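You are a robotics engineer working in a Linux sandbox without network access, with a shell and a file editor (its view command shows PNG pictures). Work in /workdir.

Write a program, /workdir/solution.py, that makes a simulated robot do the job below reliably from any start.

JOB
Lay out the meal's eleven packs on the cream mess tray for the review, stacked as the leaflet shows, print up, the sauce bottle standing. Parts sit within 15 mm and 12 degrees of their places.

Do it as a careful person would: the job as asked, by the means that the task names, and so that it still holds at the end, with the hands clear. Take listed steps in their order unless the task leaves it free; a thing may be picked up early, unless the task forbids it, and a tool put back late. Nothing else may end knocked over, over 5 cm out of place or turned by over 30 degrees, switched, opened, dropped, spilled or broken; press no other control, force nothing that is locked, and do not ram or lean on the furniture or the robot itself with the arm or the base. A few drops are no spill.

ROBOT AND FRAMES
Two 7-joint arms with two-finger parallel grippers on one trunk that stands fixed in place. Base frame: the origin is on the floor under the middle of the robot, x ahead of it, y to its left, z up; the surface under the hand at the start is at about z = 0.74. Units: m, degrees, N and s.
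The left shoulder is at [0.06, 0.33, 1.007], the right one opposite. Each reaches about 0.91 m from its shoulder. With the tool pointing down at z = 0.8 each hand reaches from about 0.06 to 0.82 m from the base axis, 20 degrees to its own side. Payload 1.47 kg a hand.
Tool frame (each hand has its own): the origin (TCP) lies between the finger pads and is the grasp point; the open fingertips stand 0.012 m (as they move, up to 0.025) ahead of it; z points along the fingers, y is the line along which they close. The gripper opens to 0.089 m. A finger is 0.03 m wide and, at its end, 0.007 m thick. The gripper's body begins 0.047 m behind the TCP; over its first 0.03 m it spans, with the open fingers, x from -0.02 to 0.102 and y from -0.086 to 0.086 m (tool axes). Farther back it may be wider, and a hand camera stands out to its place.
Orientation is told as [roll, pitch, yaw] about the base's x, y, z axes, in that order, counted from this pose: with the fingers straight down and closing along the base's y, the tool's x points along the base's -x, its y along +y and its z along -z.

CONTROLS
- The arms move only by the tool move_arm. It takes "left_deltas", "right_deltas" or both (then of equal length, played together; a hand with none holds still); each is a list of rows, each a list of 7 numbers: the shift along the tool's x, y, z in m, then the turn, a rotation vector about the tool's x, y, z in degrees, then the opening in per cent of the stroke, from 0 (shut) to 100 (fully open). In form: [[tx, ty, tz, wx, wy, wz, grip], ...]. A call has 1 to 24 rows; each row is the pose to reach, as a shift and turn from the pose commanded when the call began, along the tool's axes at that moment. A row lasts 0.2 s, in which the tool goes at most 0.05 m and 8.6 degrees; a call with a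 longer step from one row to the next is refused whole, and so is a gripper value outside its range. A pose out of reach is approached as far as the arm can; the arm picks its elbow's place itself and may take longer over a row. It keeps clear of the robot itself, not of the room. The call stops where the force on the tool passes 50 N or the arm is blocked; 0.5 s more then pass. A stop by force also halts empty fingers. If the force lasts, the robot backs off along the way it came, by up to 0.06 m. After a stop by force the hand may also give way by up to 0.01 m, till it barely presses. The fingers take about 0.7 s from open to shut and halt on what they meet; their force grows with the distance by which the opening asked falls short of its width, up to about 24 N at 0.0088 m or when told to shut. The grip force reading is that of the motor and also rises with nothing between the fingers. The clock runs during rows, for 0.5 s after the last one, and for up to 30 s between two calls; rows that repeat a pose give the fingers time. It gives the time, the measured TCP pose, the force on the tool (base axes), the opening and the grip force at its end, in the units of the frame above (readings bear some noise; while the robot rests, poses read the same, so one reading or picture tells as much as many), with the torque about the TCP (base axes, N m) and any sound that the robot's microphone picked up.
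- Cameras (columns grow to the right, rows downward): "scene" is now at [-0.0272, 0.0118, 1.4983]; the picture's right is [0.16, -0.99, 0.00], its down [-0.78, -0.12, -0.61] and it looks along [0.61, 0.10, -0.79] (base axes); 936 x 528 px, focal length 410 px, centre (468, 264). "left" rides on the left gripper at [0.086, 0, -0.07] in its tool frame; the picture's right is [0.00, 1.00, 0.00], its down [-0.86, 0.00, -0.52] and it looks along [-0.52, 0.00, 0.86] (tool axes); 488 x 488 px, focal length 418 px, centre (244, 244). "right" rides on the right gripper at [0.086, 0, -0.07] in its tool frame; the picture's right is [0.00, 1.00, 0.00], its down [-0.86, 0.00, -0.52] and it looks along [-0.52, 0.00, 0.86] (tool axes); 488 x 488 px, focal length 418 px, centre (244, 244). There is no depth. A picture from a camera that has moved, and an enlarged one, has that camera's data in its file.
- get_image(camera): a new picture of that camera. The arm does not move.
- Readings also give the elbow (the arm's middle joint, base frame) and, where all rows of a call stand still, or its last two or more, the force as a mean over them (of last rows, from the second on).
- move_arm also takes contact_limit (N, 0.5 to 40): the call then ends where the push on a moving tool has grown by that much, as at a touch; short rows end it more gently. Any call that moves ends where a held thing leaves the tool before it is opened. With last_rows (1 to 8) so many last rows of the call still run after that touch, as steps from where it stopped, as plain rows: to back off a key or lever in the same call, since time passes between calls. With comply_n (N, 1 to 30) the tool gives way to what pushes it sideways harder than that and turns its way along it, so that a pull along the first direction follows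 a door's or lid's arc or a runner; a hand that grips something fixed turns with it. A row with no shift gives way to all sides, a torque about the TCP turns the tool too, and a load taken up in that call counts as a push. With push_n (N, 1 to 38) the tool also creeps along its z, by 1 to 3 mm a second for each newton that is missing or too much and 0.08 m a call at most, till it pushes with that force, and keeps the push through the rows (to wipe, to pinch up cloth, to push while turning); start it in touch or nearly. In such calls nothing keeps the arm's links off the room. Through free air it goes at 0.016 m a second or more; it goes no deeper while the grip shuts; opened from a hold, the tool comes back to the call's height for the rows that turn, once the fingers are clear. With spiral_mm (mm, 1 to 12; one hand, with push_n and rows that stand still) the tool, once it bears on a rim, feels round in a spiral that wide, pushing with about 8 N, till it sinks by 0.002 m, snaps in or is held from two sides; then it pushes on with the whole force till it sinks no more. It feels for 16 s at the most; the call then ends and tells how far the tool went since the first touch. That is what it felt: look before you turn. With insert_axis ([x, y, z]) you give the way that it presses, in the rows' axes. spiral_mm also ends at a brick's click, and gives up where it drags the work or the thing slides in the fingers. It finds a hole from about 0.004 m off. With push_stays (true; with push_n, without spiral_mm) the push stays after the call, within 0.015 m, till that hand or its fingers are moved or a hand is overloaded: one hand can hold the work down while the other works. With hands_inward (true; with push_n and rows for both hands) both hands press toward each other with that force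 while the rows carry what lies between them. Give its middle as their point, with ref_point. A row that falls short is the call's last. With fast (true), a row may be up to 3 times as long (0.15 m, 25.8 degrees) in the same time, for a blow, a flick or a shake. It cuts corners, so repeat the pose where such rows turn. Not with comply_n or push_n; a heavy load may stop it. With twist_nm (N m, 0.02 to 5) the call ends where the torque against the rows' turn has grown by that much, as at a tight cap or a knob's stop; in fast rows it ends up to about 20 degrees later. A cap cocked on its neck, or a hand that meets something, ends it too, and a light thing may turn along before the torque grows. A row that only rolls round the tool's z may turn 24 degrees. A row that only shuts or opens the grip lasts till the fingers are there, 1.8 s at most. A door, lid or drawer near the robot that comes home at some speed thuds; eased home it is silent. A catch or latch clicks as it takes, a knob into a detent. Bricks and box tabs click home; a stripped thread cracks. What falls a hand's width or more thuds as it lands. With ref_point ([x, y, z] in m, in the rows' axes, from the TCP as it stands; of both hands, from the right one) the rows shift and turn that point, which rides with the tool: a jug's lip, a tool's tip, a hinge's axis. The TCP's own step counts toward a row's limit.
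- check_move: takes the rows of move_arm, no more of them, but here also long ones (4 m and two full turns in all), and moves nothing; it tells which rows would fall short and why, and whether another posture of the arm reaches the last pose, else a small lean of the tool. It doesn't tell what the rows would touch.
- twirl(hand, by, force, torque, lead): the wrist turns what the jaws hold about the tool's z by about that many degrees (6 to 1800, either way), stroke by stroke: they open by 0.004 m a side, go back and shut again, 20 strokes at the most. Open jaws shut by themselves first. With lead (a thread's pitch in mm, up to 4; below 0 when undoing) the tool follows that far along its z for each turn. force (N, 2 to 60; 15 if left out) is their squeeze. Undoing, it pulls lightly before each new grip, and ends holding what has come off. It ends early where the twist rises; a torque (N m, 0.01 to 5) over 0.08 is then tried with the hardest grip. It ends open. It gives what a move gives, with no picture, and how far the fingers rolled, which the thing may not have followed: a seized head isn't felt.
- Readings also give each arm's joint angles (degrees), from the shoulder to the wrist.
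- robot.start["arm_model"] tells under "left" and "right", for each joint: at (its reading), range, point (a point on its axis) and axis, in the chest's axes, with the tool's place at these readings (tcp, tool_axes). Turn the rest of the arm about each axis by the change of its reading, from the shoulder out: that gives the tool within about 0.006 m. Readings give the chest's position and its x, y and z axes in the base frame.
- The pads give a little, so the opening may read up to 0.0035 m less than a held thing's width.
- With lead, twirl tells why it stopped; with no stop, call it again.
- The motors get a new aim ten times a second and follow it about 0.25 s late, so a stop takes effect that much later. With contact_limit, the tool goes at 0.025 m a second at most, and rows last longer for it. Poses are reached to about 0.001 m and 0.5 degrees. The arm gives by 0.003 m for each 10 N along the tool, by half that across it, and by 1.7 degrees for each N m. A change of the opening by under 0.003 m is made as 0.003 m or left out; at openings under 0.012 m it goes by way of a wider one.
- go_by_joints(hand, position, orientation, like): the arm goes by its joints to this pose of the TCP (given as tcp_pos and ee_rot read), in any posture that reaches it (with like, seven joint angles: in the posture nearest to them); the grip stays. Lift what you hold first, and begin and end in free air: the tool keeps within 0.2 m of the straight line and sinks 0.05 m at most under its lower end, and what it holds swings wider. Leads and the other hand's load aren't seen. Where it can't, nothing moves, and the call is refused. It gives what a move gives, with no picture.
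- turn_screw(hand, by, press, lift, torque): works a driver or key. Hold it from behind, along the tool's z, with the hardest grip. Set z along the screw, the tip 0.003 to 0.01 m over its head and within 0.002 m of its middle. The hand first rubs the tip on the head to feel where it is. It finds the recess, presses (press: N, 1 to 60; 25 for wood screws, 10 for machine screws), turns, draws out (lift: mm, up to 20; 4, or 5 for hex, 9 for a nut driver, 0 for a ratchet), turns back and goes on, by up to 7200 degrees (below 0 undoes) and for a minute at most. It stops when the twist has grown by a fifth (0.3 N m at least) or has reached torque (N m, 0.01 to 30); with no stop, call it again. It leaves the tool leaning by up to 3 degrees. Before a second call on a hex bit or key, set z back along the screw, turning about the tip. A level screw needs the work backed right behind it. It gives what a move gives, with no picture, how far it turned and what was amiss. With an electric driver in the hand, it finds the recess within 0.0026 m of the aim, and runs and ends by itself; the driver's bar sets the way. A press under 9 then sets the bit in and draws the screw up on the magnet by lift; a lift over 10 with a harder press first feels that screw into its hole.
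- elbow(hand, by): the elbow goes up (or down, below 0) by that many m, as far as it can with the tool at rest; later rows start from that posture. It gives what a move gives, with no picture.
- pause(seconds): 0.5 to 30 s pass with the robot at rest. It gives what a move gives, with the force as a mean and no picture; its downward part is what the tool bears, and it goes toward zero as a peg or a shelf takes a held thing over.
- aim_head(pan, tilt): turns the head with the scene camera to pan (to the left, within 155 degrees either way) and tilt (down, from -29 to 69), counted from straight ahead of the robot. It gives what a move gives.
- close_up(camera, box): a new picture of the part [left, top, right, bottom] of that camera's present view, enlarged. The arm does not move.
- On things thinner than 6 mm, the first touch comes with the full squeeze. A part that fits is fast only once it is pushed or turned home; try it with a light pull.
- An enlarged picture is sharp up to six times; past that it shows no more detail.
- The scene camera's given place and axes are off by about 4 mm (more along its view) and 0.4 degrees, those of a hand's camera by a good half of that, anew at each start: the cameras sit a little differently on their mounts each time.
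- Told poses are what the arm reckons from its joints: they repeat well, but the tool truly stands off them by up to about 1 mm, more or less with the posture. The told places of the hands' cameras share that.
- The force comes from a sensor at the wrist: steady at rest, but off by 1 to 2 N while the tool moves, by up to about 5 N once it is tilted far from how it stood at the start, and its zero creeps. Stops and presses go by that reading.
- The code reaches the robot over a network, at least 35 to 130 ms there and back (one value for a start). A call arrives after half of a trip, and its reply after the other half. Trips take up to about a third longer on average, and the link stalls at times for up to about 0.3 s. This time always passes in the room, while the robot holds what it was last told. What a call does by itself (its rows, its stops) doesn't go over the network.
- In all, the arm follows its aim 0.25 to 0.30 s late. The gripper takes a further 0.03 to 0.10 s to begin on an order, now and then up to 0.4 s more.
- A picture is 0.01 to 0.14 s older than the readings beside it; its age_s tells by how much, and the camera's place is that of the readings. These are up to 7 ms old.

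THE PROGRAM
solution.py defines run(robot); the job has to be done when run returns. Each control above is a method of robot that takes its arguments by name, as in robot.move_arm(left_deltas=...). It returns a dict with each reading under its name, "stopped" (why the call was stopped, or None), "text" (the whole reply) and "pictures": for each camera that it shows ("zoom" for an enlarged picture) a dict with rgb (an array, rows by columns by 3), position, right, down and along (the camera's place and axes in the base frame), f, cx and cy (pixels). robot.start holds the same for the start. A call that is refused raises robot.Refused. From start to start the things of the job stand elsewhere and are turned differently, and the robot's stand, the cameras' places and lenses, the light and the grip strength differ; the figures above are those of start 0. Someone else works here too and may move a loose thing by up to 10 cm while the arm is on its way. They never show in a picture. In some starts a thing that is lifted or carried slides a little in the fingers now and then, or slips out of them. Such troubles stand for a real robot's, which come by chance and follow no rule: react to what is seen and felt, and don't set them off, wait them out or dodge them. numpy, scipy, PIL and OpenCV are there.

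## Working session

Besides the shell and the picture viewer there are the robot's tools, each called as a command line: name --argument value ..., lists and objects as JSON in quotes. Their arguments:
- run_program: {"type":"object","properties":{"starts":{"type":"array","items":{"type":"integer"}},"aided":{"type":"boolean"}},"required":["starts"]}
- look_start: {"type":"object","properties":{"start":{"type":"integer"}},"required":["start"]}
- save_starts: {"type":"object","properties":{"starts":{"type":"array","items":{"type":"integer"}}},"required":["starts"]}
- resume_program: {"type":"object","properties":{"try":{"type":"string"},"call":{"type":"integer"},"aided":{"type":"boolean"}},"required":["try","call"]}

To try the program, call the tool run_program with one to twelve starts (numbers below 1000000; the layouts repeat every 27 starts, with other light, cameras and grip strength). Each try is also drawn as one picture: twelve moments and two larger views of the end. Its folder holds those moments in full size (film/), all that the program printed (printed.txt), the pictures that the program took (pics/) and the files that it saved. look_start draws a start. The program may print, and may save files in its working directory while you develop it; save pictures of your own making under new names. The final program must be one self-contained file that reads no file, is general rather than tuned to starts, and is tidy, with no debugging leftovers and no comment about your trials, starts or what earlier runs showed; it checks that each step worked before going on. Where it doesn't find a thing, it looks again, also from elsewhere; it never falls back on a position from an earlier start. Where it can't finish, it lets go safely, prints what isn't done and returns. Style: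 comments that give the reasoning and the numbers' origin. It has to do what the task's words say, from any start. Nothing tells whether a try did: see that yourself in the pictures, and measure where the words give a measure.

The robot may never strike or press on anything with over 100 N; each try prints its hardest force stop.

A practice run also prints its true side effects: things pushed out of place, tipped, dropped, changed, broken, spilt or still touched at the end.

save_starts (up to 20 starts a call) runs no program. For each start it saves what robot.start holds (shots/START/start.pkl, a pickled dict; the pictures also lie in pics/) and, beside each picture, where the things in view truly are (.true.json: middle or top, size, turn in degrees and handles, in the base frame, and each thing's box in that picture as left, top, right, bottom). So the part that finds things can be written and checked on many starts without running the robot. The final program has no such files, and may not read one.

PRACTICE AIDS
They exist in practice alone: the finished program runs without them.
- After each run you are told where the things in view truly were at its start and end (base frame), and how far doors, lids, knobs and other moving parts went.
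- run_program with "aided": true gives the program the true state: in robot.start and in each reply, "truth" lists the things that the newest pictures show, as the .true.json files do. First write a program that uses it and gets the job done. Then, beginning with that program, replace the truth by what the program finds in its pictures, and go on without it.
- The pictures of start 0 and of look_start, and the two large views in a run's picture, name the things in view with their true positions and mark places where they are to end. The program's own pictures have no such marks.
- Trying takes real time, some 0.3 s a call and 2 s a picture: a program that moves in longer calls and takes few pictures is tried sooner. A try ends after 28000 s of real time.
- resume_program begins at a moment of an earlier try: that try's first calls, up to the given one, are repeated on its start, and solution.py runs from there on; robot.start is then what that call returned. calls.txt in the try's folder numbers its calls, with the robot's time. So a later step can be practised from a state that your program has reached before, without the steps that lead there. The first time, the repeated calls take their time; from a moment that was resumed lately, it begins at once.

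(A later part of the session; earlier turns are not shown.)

View /workdir/dev/v/m.png

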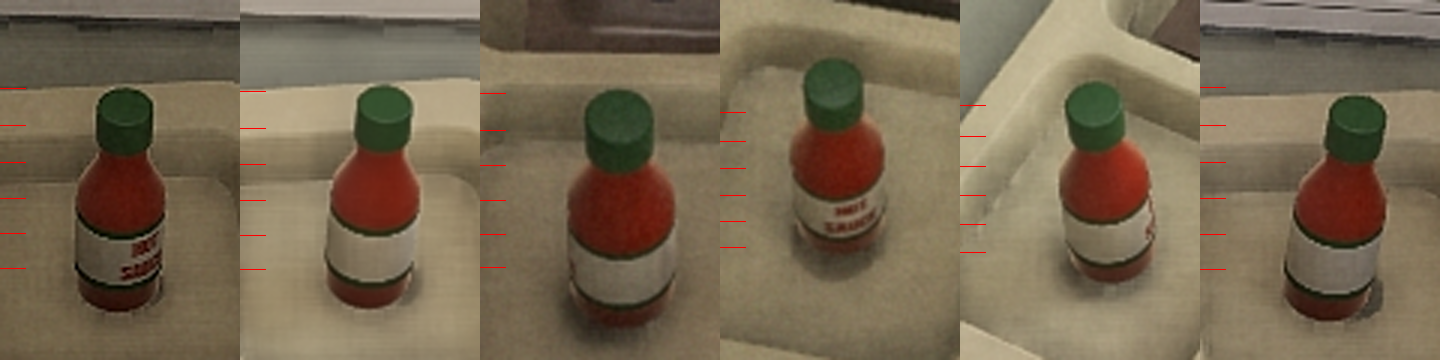

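```bash
cd /workdir/dev; wc -l src/* *.py; cat src/a_head.py src/c_world.py
```

```text
  143 src/a_head.py
  239 src/b_arm.py
   87 src/c_world.py
  213 src/e_plan.py
  202 src/f_job.py
   37 base.py
   34 common.py
   69 exp1.py
   14 exp1lib.py
   25 exp2.py
   44 exp3.py
   13 exp4.py
   19 exp5.py
   99 harness.py
   65 ik.py
   16 lint.py
   16 plot.py
   39 t_col.py
   39 t_dry.py
   20 t_err.py
   10 t_ik.py
   33 t_leaf.py
   21 t_plan.py
   13 t_ref.py
   18 t_why.py
    8 t_why2.py
   19 truthlib.py
 1555 total
"""Lay out the eleven packs of menu 9 on the mess tray, as its leaflet shows."""
import itertools
from collections import namedtuple

import cv2
import numpy as np
from scipy.spatial.transform import Rotation

# ---------------------------------------------------------------------------------------------
# The job. Lengths are in m, angles in degrees, poses are 4 x 4 matrices.
# ---------------------------------------------------------------------------------------------

TABLE = 0.74
TRAY_SIZE = (0.380, 0.230)
TRAY_FLOOR, TRAY_RIM = TABLE + 0.003, TABLE + 0.018
# The four wells at the rim's height as (x from, x to, y from, y to). The tray's x runs toward the
# big well, its y toward the bottle's side; all is scaled off the leaflet's view "from above".
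WELLS = ((0.035, 0.176, -0.105, 0.105), (-0.072, 0.027, -0.105, 0.105),
         (-0.173, -0.080, -0.104, 0.012), (-0.173, -0.080, 0.020, 0.104))

# size: along the tray's x and y and upward, as the pack is to lie; place: its middle in the tray's
# frame; on: what carries it. The order is that of the leaflet's steps 2 to 7.
Pack = namedtuple("Pack", "size place on")
PACKS = {
    "cracker": Pack((0.082, 0.172, 0.016), (-0.0224, 0.0), ()),
    "sachet": Pack((0.074, 0.098, 0.008), (-0.1263, -0.046), ()),
    "stew": Pack((0.118, 0.186, 0.021), (0.1057, 0.0), ()),
    "heater": Pack((0.112, 0.180, 0.008), (0.1057, 0.0), ("stew",)),
    "cake": Pack((0.104, 0.084, 0.014), (0.1057, -0.047), ("heater",)),
    "raisins": Pack((0.104, 0.084, 0.014), (0.1057, 0.047), ("heater",)),
    "sundries": Pack((0.096, 0.124, 0.012), (0.1057, 0.0), ("cake", "raisins")),
    "matches": Pack((0.053, 0.036, 0.016), (-0.1263, -0.046), ("sachet",)),
    "mints": Pack((0.070, 0.018, 0.018), (-0.0224, -0.049), ("cracker",)),
    "jam": Pack((0.050, 0.088, 0.016), (-0.0224, 0.0275), ("cracker",)),
    "bottle": Pack((0.023, 0.023, 0.065), (-0.1263, 0.062), ()),
}

# A rack's x runs across its slots, the way that the packs' print faces. Its slots are 47 mm apart;
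# each pack is given with its slot's x and its own place along the slot.
Rack = namedtuple("Rack", "size slots")
RACKS = {
    "small rack": Rack((0.091, 0.190), {"cracker": (-0.0235, 0.0), "sachet": (0.0235, 0.0)}),
    "big rack": Rack((0.185, 0.225), {"stew": (-0.0705, 0.0), "heater": (-0.0235, 0.0),
                                      "sundries": (0.0235, 0.0), "cake": (0.0705, 0.058),
                                      "raisins": (0.0705, -0.058)}),
}
RACK_FLOOR, RACK_TOP = TABLE + 0.010, TABLE + 0.048

STROKE = 0.089
X, Y, Z = np.eye(3)
TOOL_DOWN = np.diag([-1.0, 1.0, -1.0])


class Setback(Exception):
    """A step didn't go as planned; the pack is looked for again and the step planned anew."""


# ---------------------------------------------------------------------------------------------
# Geometry
# ---------------------------------------------------------------------------------------------

def unit(v):
    return v / np.maximum(np.linalg.norm(v, axis=-1, keepdims=True), 1e-12)


def pose(p=(0, 0, 0), R=None):
    T = np.eye(4)
    T[:3, 3] = p
    if R is not None:
        T[:3, :3] = R
    return T


def turn(axis, angle):
    """The pose that turns about an axis through the origin."""
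    return pose(R=Rotation.from_rotvec(np.radians(angle) * np.asarray(axis, float)).as_matrix())


def level(x, y, z, yaw):
    return pose((x, y, z)) @ turn(Z, yaw)


def moved(T, shift):
    return pose(shift) @ T


def inv(T):
    return np.linalg.inv(T)


def carry(T, points):
    return np.asarray(points) @ T[:3, :3].T + T[:3, 3]


def yaw_of(T):
    return np.degrees(np.arctan2(T[1, 0], T[0, 0]))


def twist_of(T):
    """The turn about z that is left of a pose's rotation once its lean is taken out."""
    return np.degrees(np.arctan2(T[1, 0] - T[0, 1], T[0, 0] + T[1, 1]))


def wrap(angle, period=360):
    return (angle + period / 2) % period - period / 2


def apart(A, B):
    """Distance and angle between two poses."""
    cos = (np.trace(A[:3, :3].T @ B[:3, :3]) - 1) / 2
    return np.linalg.norm(A[:3, 3] - B[:3, 3]), np.degrees(np.arccos(np.clip(cos, -1, 1)))


def between(A, B, step=0.02, step_angle=3.5):
    """Evenly spaced poses from A (left out) to B."""
    distance, angle = apart(A, B)
    n = int(max(1, np.ceil(distance / step - 1e-6), np.ceil(angle / step_angle - 1e-6)))
    s = np.arange(1, n + 1)[:, None] / n
    poses = np.tile(np.eye(4), (n, 1, 1))
    poses[:, :3, 3] = A[:3, 3] + s * (B[:3, 3] - A[:3, 3])
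    poses[:, :3, :3] = A[:3, :3] @ Rotation.from_rotvec(
        s * Rotation.from_matrix(A[:3, :3].T @ B[:3, :3]).as_rotvec()).as_matrix()
    return list(poses)


def through(keys, **steps):
    return [T for A, B in zip(keys, keys[1:]) for T in between(A, B, **steps)]


def corners(size):
    return np.array(list(itertools.product(*[(-s / 2, s / 2) for s in size])))


def distances(points, boxes):
    """Distance of each point from the nearest of the boxes (pose, size); below 0 inside one."""
    nearest = np.full(points.shape[:-1], np.inf)
    for T, size in boxes:
        out = np.abs((points - T[:3, 3]) @ T[:3, :3]) - np.asarray(size) / 2
        nearest = np.minimum(nearest, np.linalg.norm(np.maximum(out, 0), axis=-1)
                             + np.minimum(out.max(-1), 0))
    return nearest


# ---------------------------------------------------------------------------------------------
# What is known of the table
# ---------------------------------------------------------------------------------------------

LEAFLET_WIDTH, LEAFLET_LENGTH, LEAFLET_LEAN = 0.42, 0.305, 30


def slot_pose(rack, name):
    """A pack as it stands in its rack, in the rack's frame: its x points down, its z is the print."""
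    x, y = RACKS[rack].slots[name]
    return pose((x, y, RACK_FLOOR - TABLE + PACKS[name].size[0] / 2)) @ turn(Y, 90)


def rack_walls(rack):
    """The x of each of a rack's walls: they are 4 mm thick and leave a pack 2 mm of play a side."""
    return sorted({round(x + side * (PACKS[name].size[2] / 2 + 0.004), 4)
                   for name, (x, _) in RACKS[rack].slots.items() for side in (-1, 1)})


def tray_walls():
    """The tray's rim and ribs as boxes in its frame. The walls slope, so they are taken 4 mm wider."""
    big, middle, small, _ = WELLS
    x, y = TRAY_SIZE[0] / 2, TRAY_SIZE[1] / 2
    spans = [(-x, x, -y, big[2]), (-x, x, big[3], y), (-x, small[0], -y, y), (small[1], middle[0], -y, y),
             (middle[1], big[0], -y, y), (big[1], x, -y, y), (small[0], small[1], small[3], WELLS[3][2])]
    height = TRAY_RIM - TABLE
    return [(pose(((a + b) / 2, (c + d) / 2, height / 2)), (b - a + 0.008, d - c + 0.008, height))
            for a, b, c, d in spans]


class World:
    """The pose of each thing. Packs have theirs at their middle, the rest on the table's top."""

    def __init__(self):
        self.at = {}

    def rest_height(self, name):
        """Height of the face that a pack is to lie on."""
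        below = PACKS[name].on
        return self.rest_height(below[0]) + PACKS[below[0]].size[2] if below else TRAY_FLOOR

    def goal(self, name):
        pack = PACKS[name]
        return self.at["tray"] @ pose((*pack.place, self.rest_height(name) + pack.size[2] / 2 - TABLE))

    def error(self, name):
        """How far a pack is from its place, and by what angle. The leaflet's drawings carry no
        print, so a pack may lie either way round, and the bottle at any turn."""
        off = inv(self.goal(name)) @ self.at[name]
        tilt = np.degrees(np.arccos(np.clip(off[2, 2], -1, 1)))
        return np.linalg.norm(off[:3, 3]), tilt if name == "bottle" else max(tilt, abs(wrap(yaw_of(off), 180)))

    def standing(self, name):
        """The rack in which a pack stands on edge, or None."""
        for rack in RACKS:
            if name in RACKS[rack].slots and abs(self.at[name][2, 2]) < 0.5:
                return rack
        return None

    def boxes(self, without=(), open_wells=False, graze=0.0):
        """All that the hands must keep clear of, as (pose, size), the table first. The hand's model
        has some margin; graze gives that much of it up."""
        boxes = []
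        for name, T in self.at.items():
            if name in without:
                continue
            if name in PACKS:
                boxes.append((T, PACKS[name].size))
            elif name in RACKS:
                walls, (width, length) = rack_walls(name), RACKS[name].size
                boxes.append((T, (width, length, 2 * (RACK_FLOOR - TABLE))))
                boxes.append((T @ pose(X * (walls[0] + walls[-1]) / 2),
                              (walls[-1] - walls[0] + 0.004, length - 0.016, 2 * (RACK_TOP - TABLE))))
            elif name == "tray" and open_wells:
                boxes.append((T, (*TRAY_SIZE, 2 * (TRAY_FLOOR - TABLE))))
                boxes += [(T @ part, size) for part, size in tray_walls()]
            elif name == "tray":
                boxes.append((T, (*TRAY_SIZE, 2 * (TRAY_RIM - TABLE))))
            elif name == "leaflet":
                # Its frame is at the middle of its foot, x into the sheet; behind it is the wall.
                boxes.append((T @ turn(Y, LEAFLET_LEAN) @ pose((0.045, 0, LEAFLET_LENGTH / 2)),
                              (0.10, LEAFLET_WIDTH + 0.01, LEAFLET_LENGTH + 0.01)))
                boxes.append((T @ pose((0.30, 0, 0)), (0.2, 3.0, 2.0)))
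        return [(pose((0.7, 0, TABLE - 0.05)), (1.2, 2.4, 0.1))] + [
            (T, np.subtract(size, (2 * graze, 2 * graze, 0))) for T, size in boxes]
```

```bash
cd /workdir/dev; cat src/b_arm.py
```

```text
# ---------------------------------------------------------------------------------------------
# The arms
# ---------------------------------------------------------------------------------------------

FINGER_WIDTH = 0.032
# The hand camera in the tool's frame: x is the picture's right, y its down, z its view.
HAND_CAMERA = pose((0.086, 0, -0.07), np.array([[0, -0.855, -0.518], [1, 0, 0], [0, -0.518, 0.855]]))


def tip_ahead(opening):
    """The fingers swing on links of 55 mm: their tips stand 12 (open) to 25 mm ahead of the TCP."""
    return np.sqrt(0.055 ** 2 - (opening / 2 - 0.009) ** 2) - 0.030


def hand_balls(opening, fingers=True):
    """The hand as balls (x, y, z, radius) in the tool's frame, measured off its outline in the
    scene camera. All but the fingers, which have to come close, are 4 mm larger than life."""
    tip, balls = tip_ahead(opening), []
    for side in (-1, 1):
        if fingers:
            balls += [(x, side * (opening / 2 + 0.0035), tip - z, 0.0035)
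                      for x in (-0.013, -0.0045, 0.0045, 0.013) for z in np.arange(0.003, 0.043, 0.0075)]
            balls += [(0, side * (opening / 2 + 0.008), tip - z, 0.006) for z in (0.016, 0.026, 0.036)]
        root = np.array([0, side * (opening / 2 + 0.014), tip - 0.050, 0.012])
        knuckle = np.array([0, side * (0.046 + 0.38 * opening), -0.043 - 0.3 * opening, 0.013])
        balls += list(np.linspace(root, knuckle, 4))
        balls += [(x, side * y, -0.058, 0.015) for x in (-0.014, 0.014) for y in (0.014, 0.041)]
        balls += [(0, side * 0.024, z, 0.035) for z in (-0.085, -0.108, -0.130)]
    balls += [(0.088, 0, -0.080, 0.027), (0.058, 0, -0.108, 0.016), (-0.043, 0, -0.102, 0.025),
              (0, 0, -0.165, 0.050), (0, 0, -0.205, 0.050), (0, 0, -0.255, 0.058)]
    return np.array(balls)


def load_balls(size, grip):
    """A held pack as balls round its rim; grip is the tool's pose in the pack's frame."""
    radius = min(size) / 2
    grid = [np.linspace(radius - s / 2, s / 2 - radius, int(np.ceil((s - 2 * radius) / 0.015)) + 1)
            for s in size]
    middles = np.array(list(itertools.product(*grid)))
    rim = (np.abs(middles[:, 0]) > grid[0][-1] - 1e-9) | (np.abs(middles[:, 1]) > grid[1][-1] - 1e-9)
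    return np.c_[carry(inv(grip), middles[rim]), np.full(rim.sum(), 1.3 * radius)]


def room_round(poses, balls, boxes):
    """The least gap between the balls and the boxes, for each tool pose."""
    poses = np.asarray(poses)
    middles = balls[:, :3] @ poses[:, :3, :3].transpose(0, 2, 1) + poses[:, None, :3, 3]
    return (distances(middles, boxes) - balls[:, 3]).min(1)


class Arm:
    """One arm: its kinematics, its paths and its moves.

    Long ways are gone by the joints, to postures worked out here. Left to itself the arm lets its
    elbow wander till a joint reaches its stop, so straight rows serve only near the things.
    """

    def __init__(self, robot, side):
        self.robot, self.side = robot, side
        self.sign = 1 if side == "left" else -1
        model = robot.start["arm_model"][side]
        chest = pose(robot.start["chest position"], np.array(robot.start["chest axes"]).T)
        self.zero, self.limits = np.radians(model["at"]), np.array(model["range"])
        self.points = carry(chest, model["point"])
        self.axes = unit(np.array(model["axis"]) @ chest[:3, :3].T)
        self.tool = chest @ pose(model["tcp"], np.array(model["tool_axes"]).T)
        self.shoulder, wrist = self.points[0], carry(inv(self.tool), self.points[5])
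        self.wrist_back, self.wrist_aside = -wrist[2], np.hypot(*wrist[:2])
        self.read(robot.start)
        self.aim, self.opening = self.pose, self.width

    def read(self, reply):
        angles = Rotation.from_euler("xyz", reply[self.side + "_ee_rot"], degrees=True)
        self.pose = pose(reply[self.side + "_tcp_pos"], angles.as_matrix() @ TOOL_DOWN)
        self.width = reply[self.side + "_grip_width"]
        self.joints = np.array(reply[self.side + "_joint angles"])

    def forward(self, postures):
        """Tool poses, joint points and joint axes for rows of joint angles."""
        T = np.tile(np.eye(4), (len(postures), 1, 1))
        points, axes = [], []
        for point, axis, angle in zip(self.points, self.axes, (np.radians(postures) - self.zero).T):
            points.append(T[:, :3, :3] @ point + T[:, :3, 3])
            axes.append(T[:, :3, :3] @ axis)
            K = np.cross(np.eye(3), axis)
            step = np.tile(np.eye(4), (len(T), 1, 1))
            step[:, :3, :3] += np.sin(angle)[:, None, None] * K + (1 - np.cos(angle))[:, None, None] * (K @ K)
            step[:, :3, 3] = point - step[:, :3, :3] @ point
            T = T @ step
        return T @ self.tool, np.stack(points, 1), np.stack(axes, 1)

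    def follow(self, postures, goal, rolls=None, steps=6):
        """The joint angles that bring the tool to a goal with the least motion (damped least
        squares), as rows do, and by how much they miss it. rolls draws the upper arm to those angles."""
        for i in range(steps):
            T, points, axes = self.forward(postures)
            twist = Rotation.from_matrix(goal[:3, :3] @ T[:, :3, :3].transpose(0, 2, 1)).as_rotvec()
            miss = np.c_[goal[:3, 3] - T[:, :3, 3], 0.25 * twist]
            J = np.concatenate([np.cross(axes, T[:, None, :3, 3] - points), 0.25 * axes], 2)
            back = J @ np.linalg.inv(J.transpose(0, 2, 1) @ J + 2e-4 * np.eye(6))
            ease = np.zeros((len(T), 7, 1))
            if rolls is not None and i < steps - 3:
                ease[:, 2, 0] = 0.6 * np.radians(rolls - postures[:, 2])
            step = np.degrees(ease + back @ (miss[..., None] - J.transpose(0, 2, 1) @ ease))[..., 0]
            postures = postures + step / np.maximum(1, np.abs(step).max(1, keepdims=True) / 25)
            postures[:, 3] = np.maximum(postures[:, 3], 26)  # the elbow is straight at 23 degrees
        return postures, np.linalg.norm(miss, axis=1)

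    def spare(self, postures):
        """How far the joints are from their stops."""
        return np.minimum(postures - self.limits[:, 0], self.limits[:, 1] - postures).min(-1)

    def postures(self, poses):
        """Joint angles for poses that follow each other by rows; None if the joints don't allow them.
        The elbow is up, or swung aside where that keeps the wrist off its stops."""
        rolls, lowest = np.array([0, 25, -25, 50, -50]), int(np.argmin([T[2, 3] for T in poses]))
        out = self.wrists(poses[lowest]) - self.shoulder
        seeds = np.tile([-self.sign * np.degrees(np.arctan2(out[1], out[0])), 5, 0, 105, 0, 65, 0], (len(rolls), 1))
        T, _, axes = self.forward(seeds[:1])
        seeds[:, 6] = twist_of(poses[lowest] @ inv(T[0])) * np.sign(axes[0, 6, 2])
        found = {lowest: self.follow(seeds, poses[lowest], rolls, 22)}
        found[lowest] = wrap(found[lowest][0]), found[lowest][1]
        for i in [*range(lowest + 1, len(poses)), *range(lowest - 1, -1, -1)]:
            found[i] = self.follow(found[i - np.sign(i - lowest)][0], poses[i])
        postures, misses = [np.array([found[i][part] for i in range(len(poses))]) for part in (0, 1)]
        spare = np.where(misses.max(0) < 0.003, self.spare(postures).min(0), -99)
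        best = np.argmax(np.minimum(spare, 35) - np.abs(rolls) / 5)
        return postures[:, best] if spare[best] > 8 else None

    def wrists(self, poses):
        """Where the forearm ends: behind the TCP and off the tool's axis, toward the shoulder."""
        along = np.asarray(poses)[..., :3, 2]
        behind = np.asarray(poses)[..., :3, 3] - self.wrist_back * along
        return behind + self.wrist_aside * unit(np.cross(along, np.cross(self.shoulder - behind, along)))

    def strain(self, poses):
        """0 for tool poses well within reach, 1 where the wrist is 9 mm short of the 0.649 m that
        the straight arm spans, and likewise where it is folded up near the shoulder."""
        span = np.linalg.norm(self.wrists(poses) - self.shoulder, axis=-1)
        return np.max([(span - 0.60) / 0.04, (0.22 - span) / 0.06, 0 * span], 0)

    def gaps(self, poses, balls, boxes):
        """The least gap to the boxes at each pose. The forearm is taken to run straight toward the
        shoulder, which is the lowest that it gets."""
        wrists = self.wrists(poses)
        forearm = np.linspace(wrists, (wrists + self.shoulder) / 2, 4, axis=1)
        return np.minimum(room_round(poses, balls, boxes), distances(forearm, boxes).min(1) - 0.06)

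    def clear_of(self, T, balls, boxes):
        """The nearest pose over T, in a free straight line, at which the hand has 30 mm of room."""
        gap, inward = self.gaps([T], balls, boxes)[0], unit((self.shoulder - T[:3, 3]) * (1, 1, 0))
        for rise, pull in sorted(itertools.product((0, 0.02, 0.04, 0.06, 0.09, 0.12, 0.16), (0, 0.035, 0.08)), key=sum):
            up = moved(T, Z * rise + inward * pull)
            gaps = self.gaps(between(T, up, step=0.01), balls, boxes)
            if gaps[-1] > 0.03 and gaps.min() > min(gap, 0.02) - 0.003 and self.strain(up) <= max(1.1, self.strain(T)):
                return up
        return None

    def route(self, start, joints, ahead, balls, boxes):
        """A free way from a pose and posture to the first of the poses ahead, arriving in a posture
        that suits them all; or None. It is given as the pose to which the hand rises, the postures
        through which the arm swings and the pose from which the hand comes down."""
        up, over = self.clear_of(start, balls, boxes), self.clear_of(ahead[0], balls, boxes)
        last = None if up is None or over is None else self.postures([over] + ahead)
        if last is None:
            return None
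        first, last = self.follow(joints[None], up)[0][0], last[0]
        # Where something is in the way, the shoulder lifts the arm and the elbow draws it in.
        for lift, fold, stops in [(0, 0, ())] + [(lift, fold, stops) for fold in (0, 25, 50) for lift in (12, 24, 36)
                                                 for stops in ((0.5,), (0.15, 0.85), (0, 1))]:
            raised = np.array([0, -lift - 0.6 * fold, 0, fold, 0, lift - 0.4 * fold, 0])
            keys = np.array([first] + [first + s * (last - first) + raised for s in stops] + [last])
            # Hops of 70 degrees at most keep the robot from choosing a way of its own.
            hops = np.concatenate([np.linspace(a, b, int(np.abs(b - a)[:6].max() // 70) + 2)[1:] for a, b in zip(keys, keys[1:])])
            swing = np.concatenate([np.linspace(a, b, int(np.abs(b - a).max() // 4) + 3) for a, b in zip(keys, keys[1:])])
            if (self.spare(hops).min() > 3 and self.strain(self.forward(hops)[0]).max() < 1.3
                    and self.gaps(self.forward(swing)[0], balls, boxes).min() > 0.023):
                return up, hops, over
        return None

    def play(self, poses, opening=None, **options):
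        """Run one row per pose. Gives the reason if the robot stopped the call."""
        self.opening = self.opening if opening is None else opening
        for first in range(0, len(poses), 24):
            steps = inv(self.aim) @ np.asarray(poses[first:first + 24])
            rows = np.c_[steps[:, :3, 3], Rotation.from_matrix(steps[:, :3, :3]).as_rotvec(degrees=True),
                         np.full(len(steps), np.clip(100 * self.opening / STROKE, 0, 100))]
            stopped = self.arrive(self.robot.move_arm(**{self.side + "_deltas": rows.tolist()}, **options),
                                  self.aim @ steps[-1])
            if stopped:
                return stopped
        return None

    def arrive(self, reply, aim):
        """Rows count from the commanded pose, which after a stop is where the tool got to."""
        self.read(reply)
        distance, angle = apart(aim, self.pose)
        self.aim = self.pose if reply["stopped"] or distance > 0.004 or angle > 2 else aim
        return reply["stopped"] or ("the arm fell short" if distance > 0.008 or angle > 4 else None)

    def go(self, keys, opening=None, step=0.03, **options):
        """Move in straight lines through the key poses; a stop is a setback."""
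        stopped = self.play(through([self.aim] + keys, step=step, step_angle=7.2), opening, **options)
        if stopped:
            raise Setback(stopped)

    def feel(self, goal, force=2.0, step=0.004):
        """Move slowly toward a pose and tell whether the hand met something on the way."""
        return bool(self.play(between(self.aim, goal, step=step), contact_limit=force))

    def set_opening(self, opening):
        self.play([self.aim] * 2, opening)

    def swing(self, posture, goal):
        angles = Rotation.from_matrix(goal[:3, :3] @ TOOL_DOWN).as_euler("xyz", degrees=True)
        try:
            stopped = self.arrive(self.robot.go_by_joints(hand=self.side, position=goal[:3, 3].tolist(),
                                                          orientation=angles.tolist(), like=posture.tolist()), goal)
        except self.robot.Refused:
            # The robot's own search misses some postures; rows along the same arc get there too.
            return self.go([*self.forward(np.linspace(self.joints, posture, 16))[0][1:-1], goal])
        if stopped:
            raise Setback(stopped)

    def travel(self, ahead, boxes, load=None):
        """Go to the first of the poses ahead, keeping the hand and its load clear of the boxes."""
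        balls = hand_balls(self.width) if load is None else np.r_[hand_balls(self.width), load]
        route = self.route(self.aim, self.joints, ahead, balls, boxes)
        if route is None:
            raise Setback("no free way")
        up, postures, over = route
        if apart(self.aim, up)[0] > 0.001:
            self.go([up])
        for posture, hop in zip(postures, [*self.forward(postures)[0][:-1], over]):
            self.swing(posture, hop)
        if apart(over, ahead[0])[0] > 0.001:
            self.go(ahead[:1])
```

```bash
cd /workdir/dev; cat src/e_plan.py
```

```text
# ---------------------------------------------------------------------------------------------
# Planning grips and put-downs
# ---------------------------------------------------------------------------------------------

# tool: the tool's pose in the pack's frame; width: the most that the pack measures between the
# fingers; opening: that of the fingers on their way in; cost: how awkward it is.
Grip = namedtuple("Grip", "cost tool width opening")
# fetch: the hand's poses from its stand-off to the grip and the lift; put: those at the goal.
Plan = namedtuple("Plan", "cost arm grip fetch goal put")
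Lowering = namedtuple("Lowering", "cost touch down out opening")
BITE = 0.003          # the TCP this far inside a pack's edge puts 28 mm of the pads on it
STAND_OFF = 0.060     # the last look: the fingertips are still above even the bottle's cap
OUT_OF_SLOT = 0.050   # the racks' walls stand 38 mm over their floor
LEANS = (0, 15, -15, 28, -28, 40, -40, 50, -50, 60, -60, 70, -70)


def backed(T, by):
    return T @ pose((0, 0, -by))


def way_in(T):
    """The poses by which the hand comes to a grip: along its fingers, the last 15 mm upright."""
    over = moved(T, Z * 0.015)
    return [backed(over, STAND_OFF - 0.015), over, T]


def edge_grips(name):
    """Pinches on the faces of a standing pack, at its upper edge. In a far rack the tool has to
    lean in the pack's plane, or take it nearer to one end."""
    length, width, thick = PACKS[name].size
    for side, skew, along in itertools.product((1, -1), (0, 12, -12, 25, -25, 38, -38), (0, 0.2, -0.2)):
        R = np.array([np.cross(side * Z, X), side * Z, X]).T
        tool = pose((BITE - length / 2, along * width, 0)) @ turn(Z, skew) @ pose(R=R)
        yield Grip(abs(skew) / 15 + 8 * abs(along), tool, thick, thick + 0.022)


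def letting_go(grip):
    """The opening at which the fingers leave a pack that they have set down."""
    return min(grip.opening, grip.width + 0.011)


def leaning(yaw, lean, opening, height, short=0.0):
    """The tool leaning about its line of closing, with the fingers' lowest part at a height over a
    pack's middle. Their tips are square, so from about 35 degrees on that part is a corner."""
    sin, cos = np.sin(np.radians(lean)), np.cos(np.radians(lean))
    corner = FINGER_WIDTH / 2 * cos * np.clip(lean / 35, -1, 1)
    tips = pose((short * np.sign(lean) - corner, 0, height + FINGER_WIDTH / 2 * abs(sin)))
    return backed(turn(Z, yaw) @ tips @ turn(Y, lean) @ pose(R=TOOL_DOWN), tip_ahead(opening))


def side_grips(name, askew=0):
    """Grips on the sides of a pack that lies flat, or of the standing bottle. One that is askew may
    turn the pack as it shuts, so it serves only to bring the pack to a better spot."""
    size, bottle = PACKS[name].size, name == "bottle"
    for yaw, lean, short, spare in itertools.product(range(0, 360, 15), LEANS, (0, 0.25), (0.02, 0.011)):
        off = 0 if bottle else abs(wrap(yaw, 90))
        width, length = size[:2] if abs(wrap(yaw, 180)) > 45 else size[1::-1]
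        width = width / np.cos(np.radians(off)) + FINGER_WIDTH * np.tan(np.radians(off))
        if off <= askew and width < STROKE - 0.004 and (lean or not short):
            # The fingers end 2.5 mm over a pack's underside, and 12 mm over the bottle's, which
            # puts the pads on its body and keeps them off the tray's ribs.
            tool = leaning(yaw, lean, width, (0.012 if bottle else 0.0025) - size[2] / 2, short * length)
            cost = (lean / 28) ** 2 + width / 0.06 + (width > length + 0.001) + off / 15 + 5 * short + (spare < 0.02)
            yield Grip(cost, tool, width, min(STROKE, width + spare))


def top_grips(name):
    """Both fingertips set well apart on a pack's top, which lets them slide it and turn it."""
    size = PACKS[name].size
    span = max(0.012, min(size[:2]) - 0.04)
    for yaw, lean in itertools.product(range(0, 360, 30), LEANS[:9]):
        yield Grip((lean / 28) ** 2, leaning(yaw, lean, span, size[2] / 2), span, span)


def lowering(name, goal, tool, boxes):
    """The gentlest free way to lay a pinched pack flat, or None.

    The hand is too thick to hold a pack level just over the tray. So the pack's far edge is set
    down first, at a slope; the fingers part; the lower one, on which the near edge now rests, sinks
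    almost to the support and is drawn out. At 45 degrees the pad (friction near 1) then neither
    pushes nor drags the pack. Where a rack stands behind the hand, the finger has to be steeper.
    """
    length, _, thick = PACKS[name].size
    opening = thick + 0.026
    edge = pose((-length / 2, 0, -thick / 2))
    finger = pose((0, 0, (opening - thick) / 2)) @ tool @ pose((0, 0, tip_ahead(thick) - tip_ahead(opening)))
    overlap = length / 2 + carry(tool, Z * tip_ahead(thick))[0]
    support = goal[2, 3] - thick / 2
    balls = hand_balls(opening)
    # A plump pouch skids off the finger and stops just beyond its tip. In a well the far wall
    # catches it; on top of the stack the fingertip has to stay over the place of its near edge.
    skids = name in ("cake", "raisins", "sundries")

    def sloped(slope, ahead):
        rad = np.radians(slope)
        return goal @ pose((ahead, 0, length / 2 * np.sin(rad) + thick / 2 * (np.cos(rad) - 1))) @ turn(Y, slope)

    def under(slope, ahead, steep, lap):
        return sloped(slope, ahead) @ edge @ turn(Y, steep - slope) @ inv(edge) @ pose((lap - overlap, 0, 0)) @ finger

    options = [((steep - 45) / 12 + (first - 45) / 20 + spare / 0.008 + (25 - flatter) / 50, first, steep, spare, flatter)
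               for first in (45, 55) for steep in (45, 51, 57, 63, 69, 75) if steep >= first
               for spare in (0, 0.008, 0.018) for flatter in (25, 0)]
    for cost, first, steep, spare, flatter in sorted(options):
        # The far edge lands 12 mm short of its place, safely on the support, and slides the rest.
        rad = np.radians(first)
        ahead = (0.005 if skids else length / 2 * (1 - np.cos(rad))) + thick / 2 * np.sin(rad) - 0.012
        lap = min(0.012, overlap)
        lowest = (carry(under(0, 0, steep, lap), balls[:, :3])[:, 2] - balls[:, 3]).min()
        last = np.degrees(np.arcsin(min(0.7, (max(support, TRAY_RIM) + 0.003 + spare - lowest) / length)))
        down = [under(*values) for values in np.linspace((first - 4, ahead, first, overlap), (last, 0, steep, lap), 8)]
        way = goal[:3, :3] @ carry(turn(Y, steep - flatter), -X)
        out = [moved(down[-1], way * by) for by in np.arange(0.005, 0.026, 0.005)]
        out += [moved(out[-1], Z * by) for by in (0.02, 0.045, 0.07)]
        touch = sloped(first, ahead) @ tool
        if room_round([touch] + down + out, balls, boxes).min() > 0.002:
            return Lowering(cost, touch, down[1:], out, opening)
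    return None


def strain_of(arm, ways, opening, boxes):
    """The worst strain along each way (lists of as many poses); 9 where the hand would touch."""
    ways = np.asarray(ways)
    strain = arm.strain(ways).max(1)
    near = np.flatnonzero(strain <= 1.1)
    if len(near):
        gaps = arm.gaps(ways[near].reshape(-1, 4, 4), hand_balls(opening), boxes)
        strain[near[gaps.reshape(len(near), -1).min(1) < 0.001]] = 9
    return strain


def taking(arms, at, grips, boxes, lift):
    """The grips that an arm can take on a pack, as plans that lack a goal, the best first."""
    plans = []
    for opening, alike in itertools.groupby(sorted(grips, key=lambda grip: grip.opening), lambda grip: grip.opening):
        alike = list(alike)
        ways = [way_in(at @ grip.tool) + [moved(at @ grip.tool, Z * lift)] for grip in alike]
        for arm in arms:
            plans += [Plan(grip.cost + 2 * strain ** 2 + wrung(arm, way[2]), arm, grip, way, None, None)
                      for grip, way, strain in zip(alike, ways, strain_of(arm, ways, opening, boxes)) if strain <= 1.1]
    return sorted(plans, key=lambda plan: plan.cost)


def wrung(arm, T):
    """A cost for the last joint, which is in mid range when the hand's camera faces outward."""
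    out = T[:3, 3] - arm.shoulder
    return 0.5 * (wrap(twist_of(T[:3, :3] @ TOOL_DOWN) + 180 - np.degrees(np.arctan2(out[1], out[0]))) / 180) ** 4


def best_first(plans, goals, finish):
    """Whole plans in the order of their cost. finish gives the poses at the goal and what they add."""
    ready = []
    for plan in plans:
        while ready and ready[0].cost <= plan.cost:
            yield ready.pop(0)
        for goal in goals:
            cost, put = finish(plan, goal)
            if put:
                ready.append(plan._replace(cost=plan.cost + cost + wrung(plan.arm, put[1]), goal=goal, put=put))
        ready.sort(key=lambda plan: plan.cost)
    yield from ready


def laying(plans, name, goals, boxes):
    """The plans by which a pinched pack can be laid on one of the goals."""
    def finish(plan, goal):
        # A quick look at the reach saves the search for a free way.
        near = plan.arm.strain(goal @ turn(Y, 45) @ moved(plan.grip.tool, -0.015 * X)) < 2
        way = near and lowering(name, goal, plan.grip.tool, boxes)
        put = way and [moved(way.touch, Z * 0.04), way.touch, way.down[-1], way.out[-1]]
        strain = strain_of(plan.arm, [put], plan.grip.width, boxes)[0] if way else 9
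        return (way.cost + 2 * strain ** 2, put) if strain <= 1.1 else (0, None)
    return best_first(plans, goals, finish)


def setting(plans, goals, boxes):
    """The plans by which a pack can be set on one of the goals as it is held."""
    def finish(plan, goal):
        put = way_in(goal @ plan.grip.tool)
        strain = strain_of(plan.arm, [put], letting_go(plan.grip), boxes)[0]
        return (2 * strain ** 2, put) if strain <= 1.1 else (0, None)
    return best_first(plans, goals, finish)


def turned_goals(world, name):
    return [world.goal(name) @ turn(Z, yaw) for yaw in range(0, 360, 30 if name == "bottle" else 180)]


def free_spots(world, name):
    """Poses on the bare table, within easy reach of both hands, where a pack can wait. The table's
    near edge lies 0.56 m before the leaflet's foot."""
    nearest = max(0.36, world.at["leaflet"][0, 3] - 0.47)
    spots = np.array([(x, y, TABLE + 0.015) for x in nearest + np.arange(0, 0.25, 0.03) for y in np.arange(-0.3, 0.5, 0.03)])
    room = distances(spots, world.boxes(without=(name,))[1:]) - max(PACKS[name].size[:2]) / 2
    order = np.argsort(np.linalg.norm(spots[:, :2] - (0.40, 0.05), axis=1) + 6 * np.maximum(0.07 - room, 0))
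    return [level(*spots[i, :2], TABLE + PACKS[name].size[2] / 2, yaw) for i in order[:1] for yaw in range(0, 360, 30)]


def slot_spots(world, name):
    """Poses nearer to the robot along a standing pack's slot, which is open at both ends."""
    at, rack = world.at[name], world.standing(name)
    others = world.boxes(without=(name, rack))[1:]
    rim = load_balls(PACKS[name].size, np.eye(4))
    spots = []
    for shift in np.arange(0.01, 0.101, 0.01):
        spot = at @ pose(-Y * shift * np.sign(at[0, 1]))
        if (abs((inv(world.at[rack]) @ spot)[1, 3]) > RACKS[rack].size[1] / 2 - 0.03
                or room_round([spot], rim, others)[0] < 0.006):
            break
        spots.append(spot)
    return spots[:1:-1]
```

```bash
cd /workdir/dev; cat src/f_job.py
```

```text
# ---------------------------------------------------------------------------------------------
# Doing the job
# ---------------------------------------------------------------------------------------------

# A pack is left alone within GOOD of its place; the job's own limits are 15 mm and 12 degrees.
GOOD = (0.007, 5.0)
FAIR = (0.012, 10.0)
TRIES = 8


class Job:
    def __init__(self, robot):
        self.world = World()
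        self.arms = [Arm(robot, "left"), Arm(robot, "right")]
        self.eyes = Eyes(robot, self.world)
        self.taken = None  # while a pack is held: the hand's pose where it was gripped

    def stand_back(self):
        """Take both hands out of the scene camera's view and out of each other's way."""
        for arm in self.arms:
            home = pose((0.32, 0.56 * arm.sign, 1.04)) @ turn(Z, 180 + 20 * arm.sign) @ pose(R=TOOL_DOWN)
            if apart(arm.aim, home)[0] > 0.01:
                arm.travel([home], self.world.boxes(open_wells=True))

    def in_place(self, name, limits):
        return all(np.less_equal(self.world.error(name), limits))

    def rehearse(self, name, plan, carried):
        """Whether the arm's joints allow a plan, with free ways to the pack and on to its goal."""
        world, arm, grip = self.world, plan.arm, plan.grip
        fetch = arm.postures(plan.fetch)
        if fetch is None or arm.postures(plan.put) is None:
            return False
        load = np.r_[hand_balls(grip.width), load_balls(PACKS[name].size, grip.tool)]
        return bool(arm.route(arm.aim, arm.joints, plan.fetch, hand_balls(grip.opening), world.boxes())
                    and (not carried or arm.route(plan.fetch[-1], fetch[-1], plan.put, load, world.boxes(without=(name,)))))

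    def reach_for(self, name, plan):
        """Bring the open fingers to just over their grip, which is given, after a last look."""
        world, arm, planned = self.world, plan.arm, self.world.at[name]
        arm.set_opening(plan.grip.opening)
        arm.travel(plan.fetch, world.boxes())
        if not self.eyes.look_closely(arm, name):
            raise Setback("it isn't where it was")
        distance, angle = apart(planned, world.at[name])
        if distance > 0.012 or angle > 8:
            raise Setback("it has been moved")
        arm.go(way_in(world.at[name] @ plan.grip.tool)[:2], step=0.02, contact_limit=4)
        return world.at[name] @ plan.grip.tool

    def take(self, name, plan):
        """Grip a pack. If the fingers don't shut to its width, they leave it as it is."""
        arm, grip = plan.arm, plan.grip
        tool = self.reach_for(name, plan)
        if arm.feel(tool, 3.0) and apart(arm.pose, tool)[0] > 0.003:
            raise Setback("the fingers met something")
        arm.set_opening(0.0)
        if not 0.004 < arm.width < grip.width + 0.004:
            arm.set_opening(grip.opening)
            raise Setback("the grip missed")
        self.taken = arm.aim

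    def fetch(self, name, plan):
        """Take a pack and bring it to over its goal. Gives the goal and the tool's pose in the
        pack's frame as they are then: the tray may have been moved, and the pack may have slid."""
        world, arm, tray = self.world, plan.arm, self.world.at["tray"]
        self.take(name, plan)
        width = arm.width
        arm.go([moved(arm.aim, plan.fetch[3][:3, 3] - plan.fetch[2][:3, 3])], step=0.012)
        if arm.width > width - 0.003:
            arm.travel(plan.put, world.boxes(without=(name,)), load_balls(PACKS[name].size, plan.grip.tool))
        if arm.width <= width - 0.003:
            raise Setback("it slipped out of the fingers")
        on_tray = apart(plan.goal, world.goal(name))[0] < 0.02
        tool = self.eyes.look_at_load(arm, name, plan.grip.tool)
        return world.at["tray"] @ inv(tray) @ plan.goal if on_tray else plan.goal, tool

    def come_over(self, name, arm, tool, goal):
        """Bring the held pack the last bit of the way; a longer way needs a path of its own."""
        if apart(arm.aim, goal)[0] > 0.05:
            arm.travel([goal], self.world.boxes(without=(name,)), load_balls(PACKS[name].size, tool))
        else:
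            arm.go([goal], step=0.015)

    def lay(self, name, plan):
        """Take a pack from its rack and lay it flat."""
        world, arm = self.world, plan.arm
        goal, tool = self.fetch(name, plan)
        way = lowering(name, goal, tool, world.boxes(without=(name,)))
        if way is None:
            raise Setback("no room to lay it down")
        self.come_over(name, arm, tool, moved(way.touch, Z * 0.02))
        arm.feel(moved(way.touch, -Z * 0.010))
        arm.set_opening(way.opening)
        world.at[name], self.taken = goal, None
        arm.go(way.down + way.out, step=0.02)

    def set_down(self, name, plan):
        """Take a pack by its sides and set it on its goal."""
        arm = plan.arm
        goal, tool = self.fetch(name, plan)
        self.come_over(name, arm, tool, moved(goal @ tool, Z * 0.015))
        arm.feel(moved(goal @ tool, -Z * 0.006), 1.5, step=0.003)
        arm.set_opening(letting_go(plan.grip))
        self.world.at[name], self.taken = goal, None
        arm.go(way_in(arm.aim)[1::-1], step=0.015)

    def back_off(self, name, plan):
        """After a setback: put a pack that is still held back where it was, and get clear."""
        arm, taken, self.taken = plan.arm, self.taken, None
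        if taken is not None and arm.width > 0.004:
            try:
                above = moved(taken, plan.fetch[3][:3, 3] - plan.fetch[2][:3, 3])
                if apart(arm.aim, taken)[0] > apart(above, taken)[0] + 0.003:
                    arm.travel([above], self.world.boxes(without=(name,)), load_balls(PACKS[name].size, plan.grip.tool))
                arm.feel(taken)
            except Setback:
                arm.feel(moved(arm.aim, Z * (TABLE + 0.02 - arm.aim[2, 3])))
            arm.set_opening(plan.grip.opening)
        arm.play(through([arm.aim] + way_in(arm.aim)[1::-1]))

    def shift(self, name, plan):
        """Draw a standing pack along its slot."""
        arm, start = plan.arm, self.world.at[name]
        self.take(name, plan)
        arm.go([moved(arm.aim, plan.goal[:3, 3] - start[:3, 3])], step=0.01)
        arm.set_opening(plan.grip.opening)
        self.world.at[name], self.taken = plan.goal, None
        arm.go(way_in(arm.aim)[1::-1])

    def slide(self, name, plan):
        """Press the fingertips on a pack and slide it home. They hold it better than what it lies
        on does (friction near 1 against 0.33), and that in turn lies firmer on its own support."""
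        world, arm = self.world, plan.arm
        tool = self.reach_for(name, plan)
        if not arm.feel(moved(tool, -Z * 0.008), 3.0, step=0.002):
            raise Setback("the fingertips found nothing")
        goal = plan.goal @ plan.grip.tool
        goal[2, 3] = arm.aim[2, 3]
        arm.play(between(arm.aim, goal, step=0.003, step_angle=2), push_n=4)
        world.at[name] = plan.goal
        arm.go(way_in(arm.aim)[1::-1], step=0.015)

    def from_rack(self, name):
        """Moves for a standing pack as (action, plans), the most direct first."""
        world, boxes, goals = self.world, self.world.boxes(without=(name,)), turned_goals(self.world, name)
        pinches = taking(self.arms, world.at[name], edge_grips(name), boxes, OUT_OF_SLOT)
        yield self.lay, itertools.takewhile(lambda plan: plan.cost < 4.5, laying(pinches, name, goals, boxes))
        yield self.shift, setting(pinches, slot_spots(world, name)[:1], boxes)
        yield self.lay, laying(pinches, name, goals, boxes)
        if min(PACKS[name].size[:2]) < STROKE - 0.004:
            yield self.lay, laying(pinches, name, free_spots(world, name), boxes)

    def from_flat(self, name):
        """Moves for a pack that lies print up as (action, plans), the most direct first."""
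        world, at = self.world, self.world.at[name]
        boxes, goals = world.boxes(without=(name,), open_wells=True), turned_goals(world, name)
        if min(PACKS[name].size[:2]) > 0.07 and world.error(name)[0] < 0.05:
            goal = min(goals, key=lambda goal: apart(goal, at)[1])
            yield self.slide, setting(taking(self.arms, at, top_grips(name), boxes, 0.03), [goal], boxes)
        grips = taking(self.arms, at, side_grips(name), boxes, 0.03)
        yield self.set_down, setting(grips, goals, boxes)
        # Where the fingers have no room beside its place, the pack is let go from the rim's height.
        yield self.set_down, setting(grips[:40], [moved(goal, Z * 0.014) for goal in goals], boxes)
        for graze in (0, 0.007):
            boxes = world.boxes(without=(name,), open_wells=True, graze=graze)
            yield self.set_down, setting(taking(self.arms, at, side_grips(name, 30), boxes, 0.03), free_spots(world, name), boxes)

    def next_move(self, name):
        for action, plans in self.from_rack(name) if self.world.standing(name) else self.from_flat(name):
            for plan in itertools.islice(plans, 16):
                if self.rehearse(name, plan, action in (self.lay, self.set_down)):
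                    return action, plan
        return None, None

    def place(self, name):
        """Work on a pack till it is seen to lie in its place."""
        for attempt in range(TRIES):
            if self.in_place(name, GOOD if attempt < 4 else FAIR):
                return True
            action, plan = self.next_move(name)
            if action is None:
                break
            try:
                action(name, plan)
            except Setback as setback:
                print(f"{name}: {setback}")
                self.back_off(name, plan)
            self.stand_back()
            self.eyes.survey()
        return self.in_place(name, FAIR)

    def run(self):
        self.stand_back()
        self.eyes.survey()
        for name in PACKS:
            if not self.place(name):
                print(f"Not done: {name}")


def run(robot):
    Job(robot).run()
```

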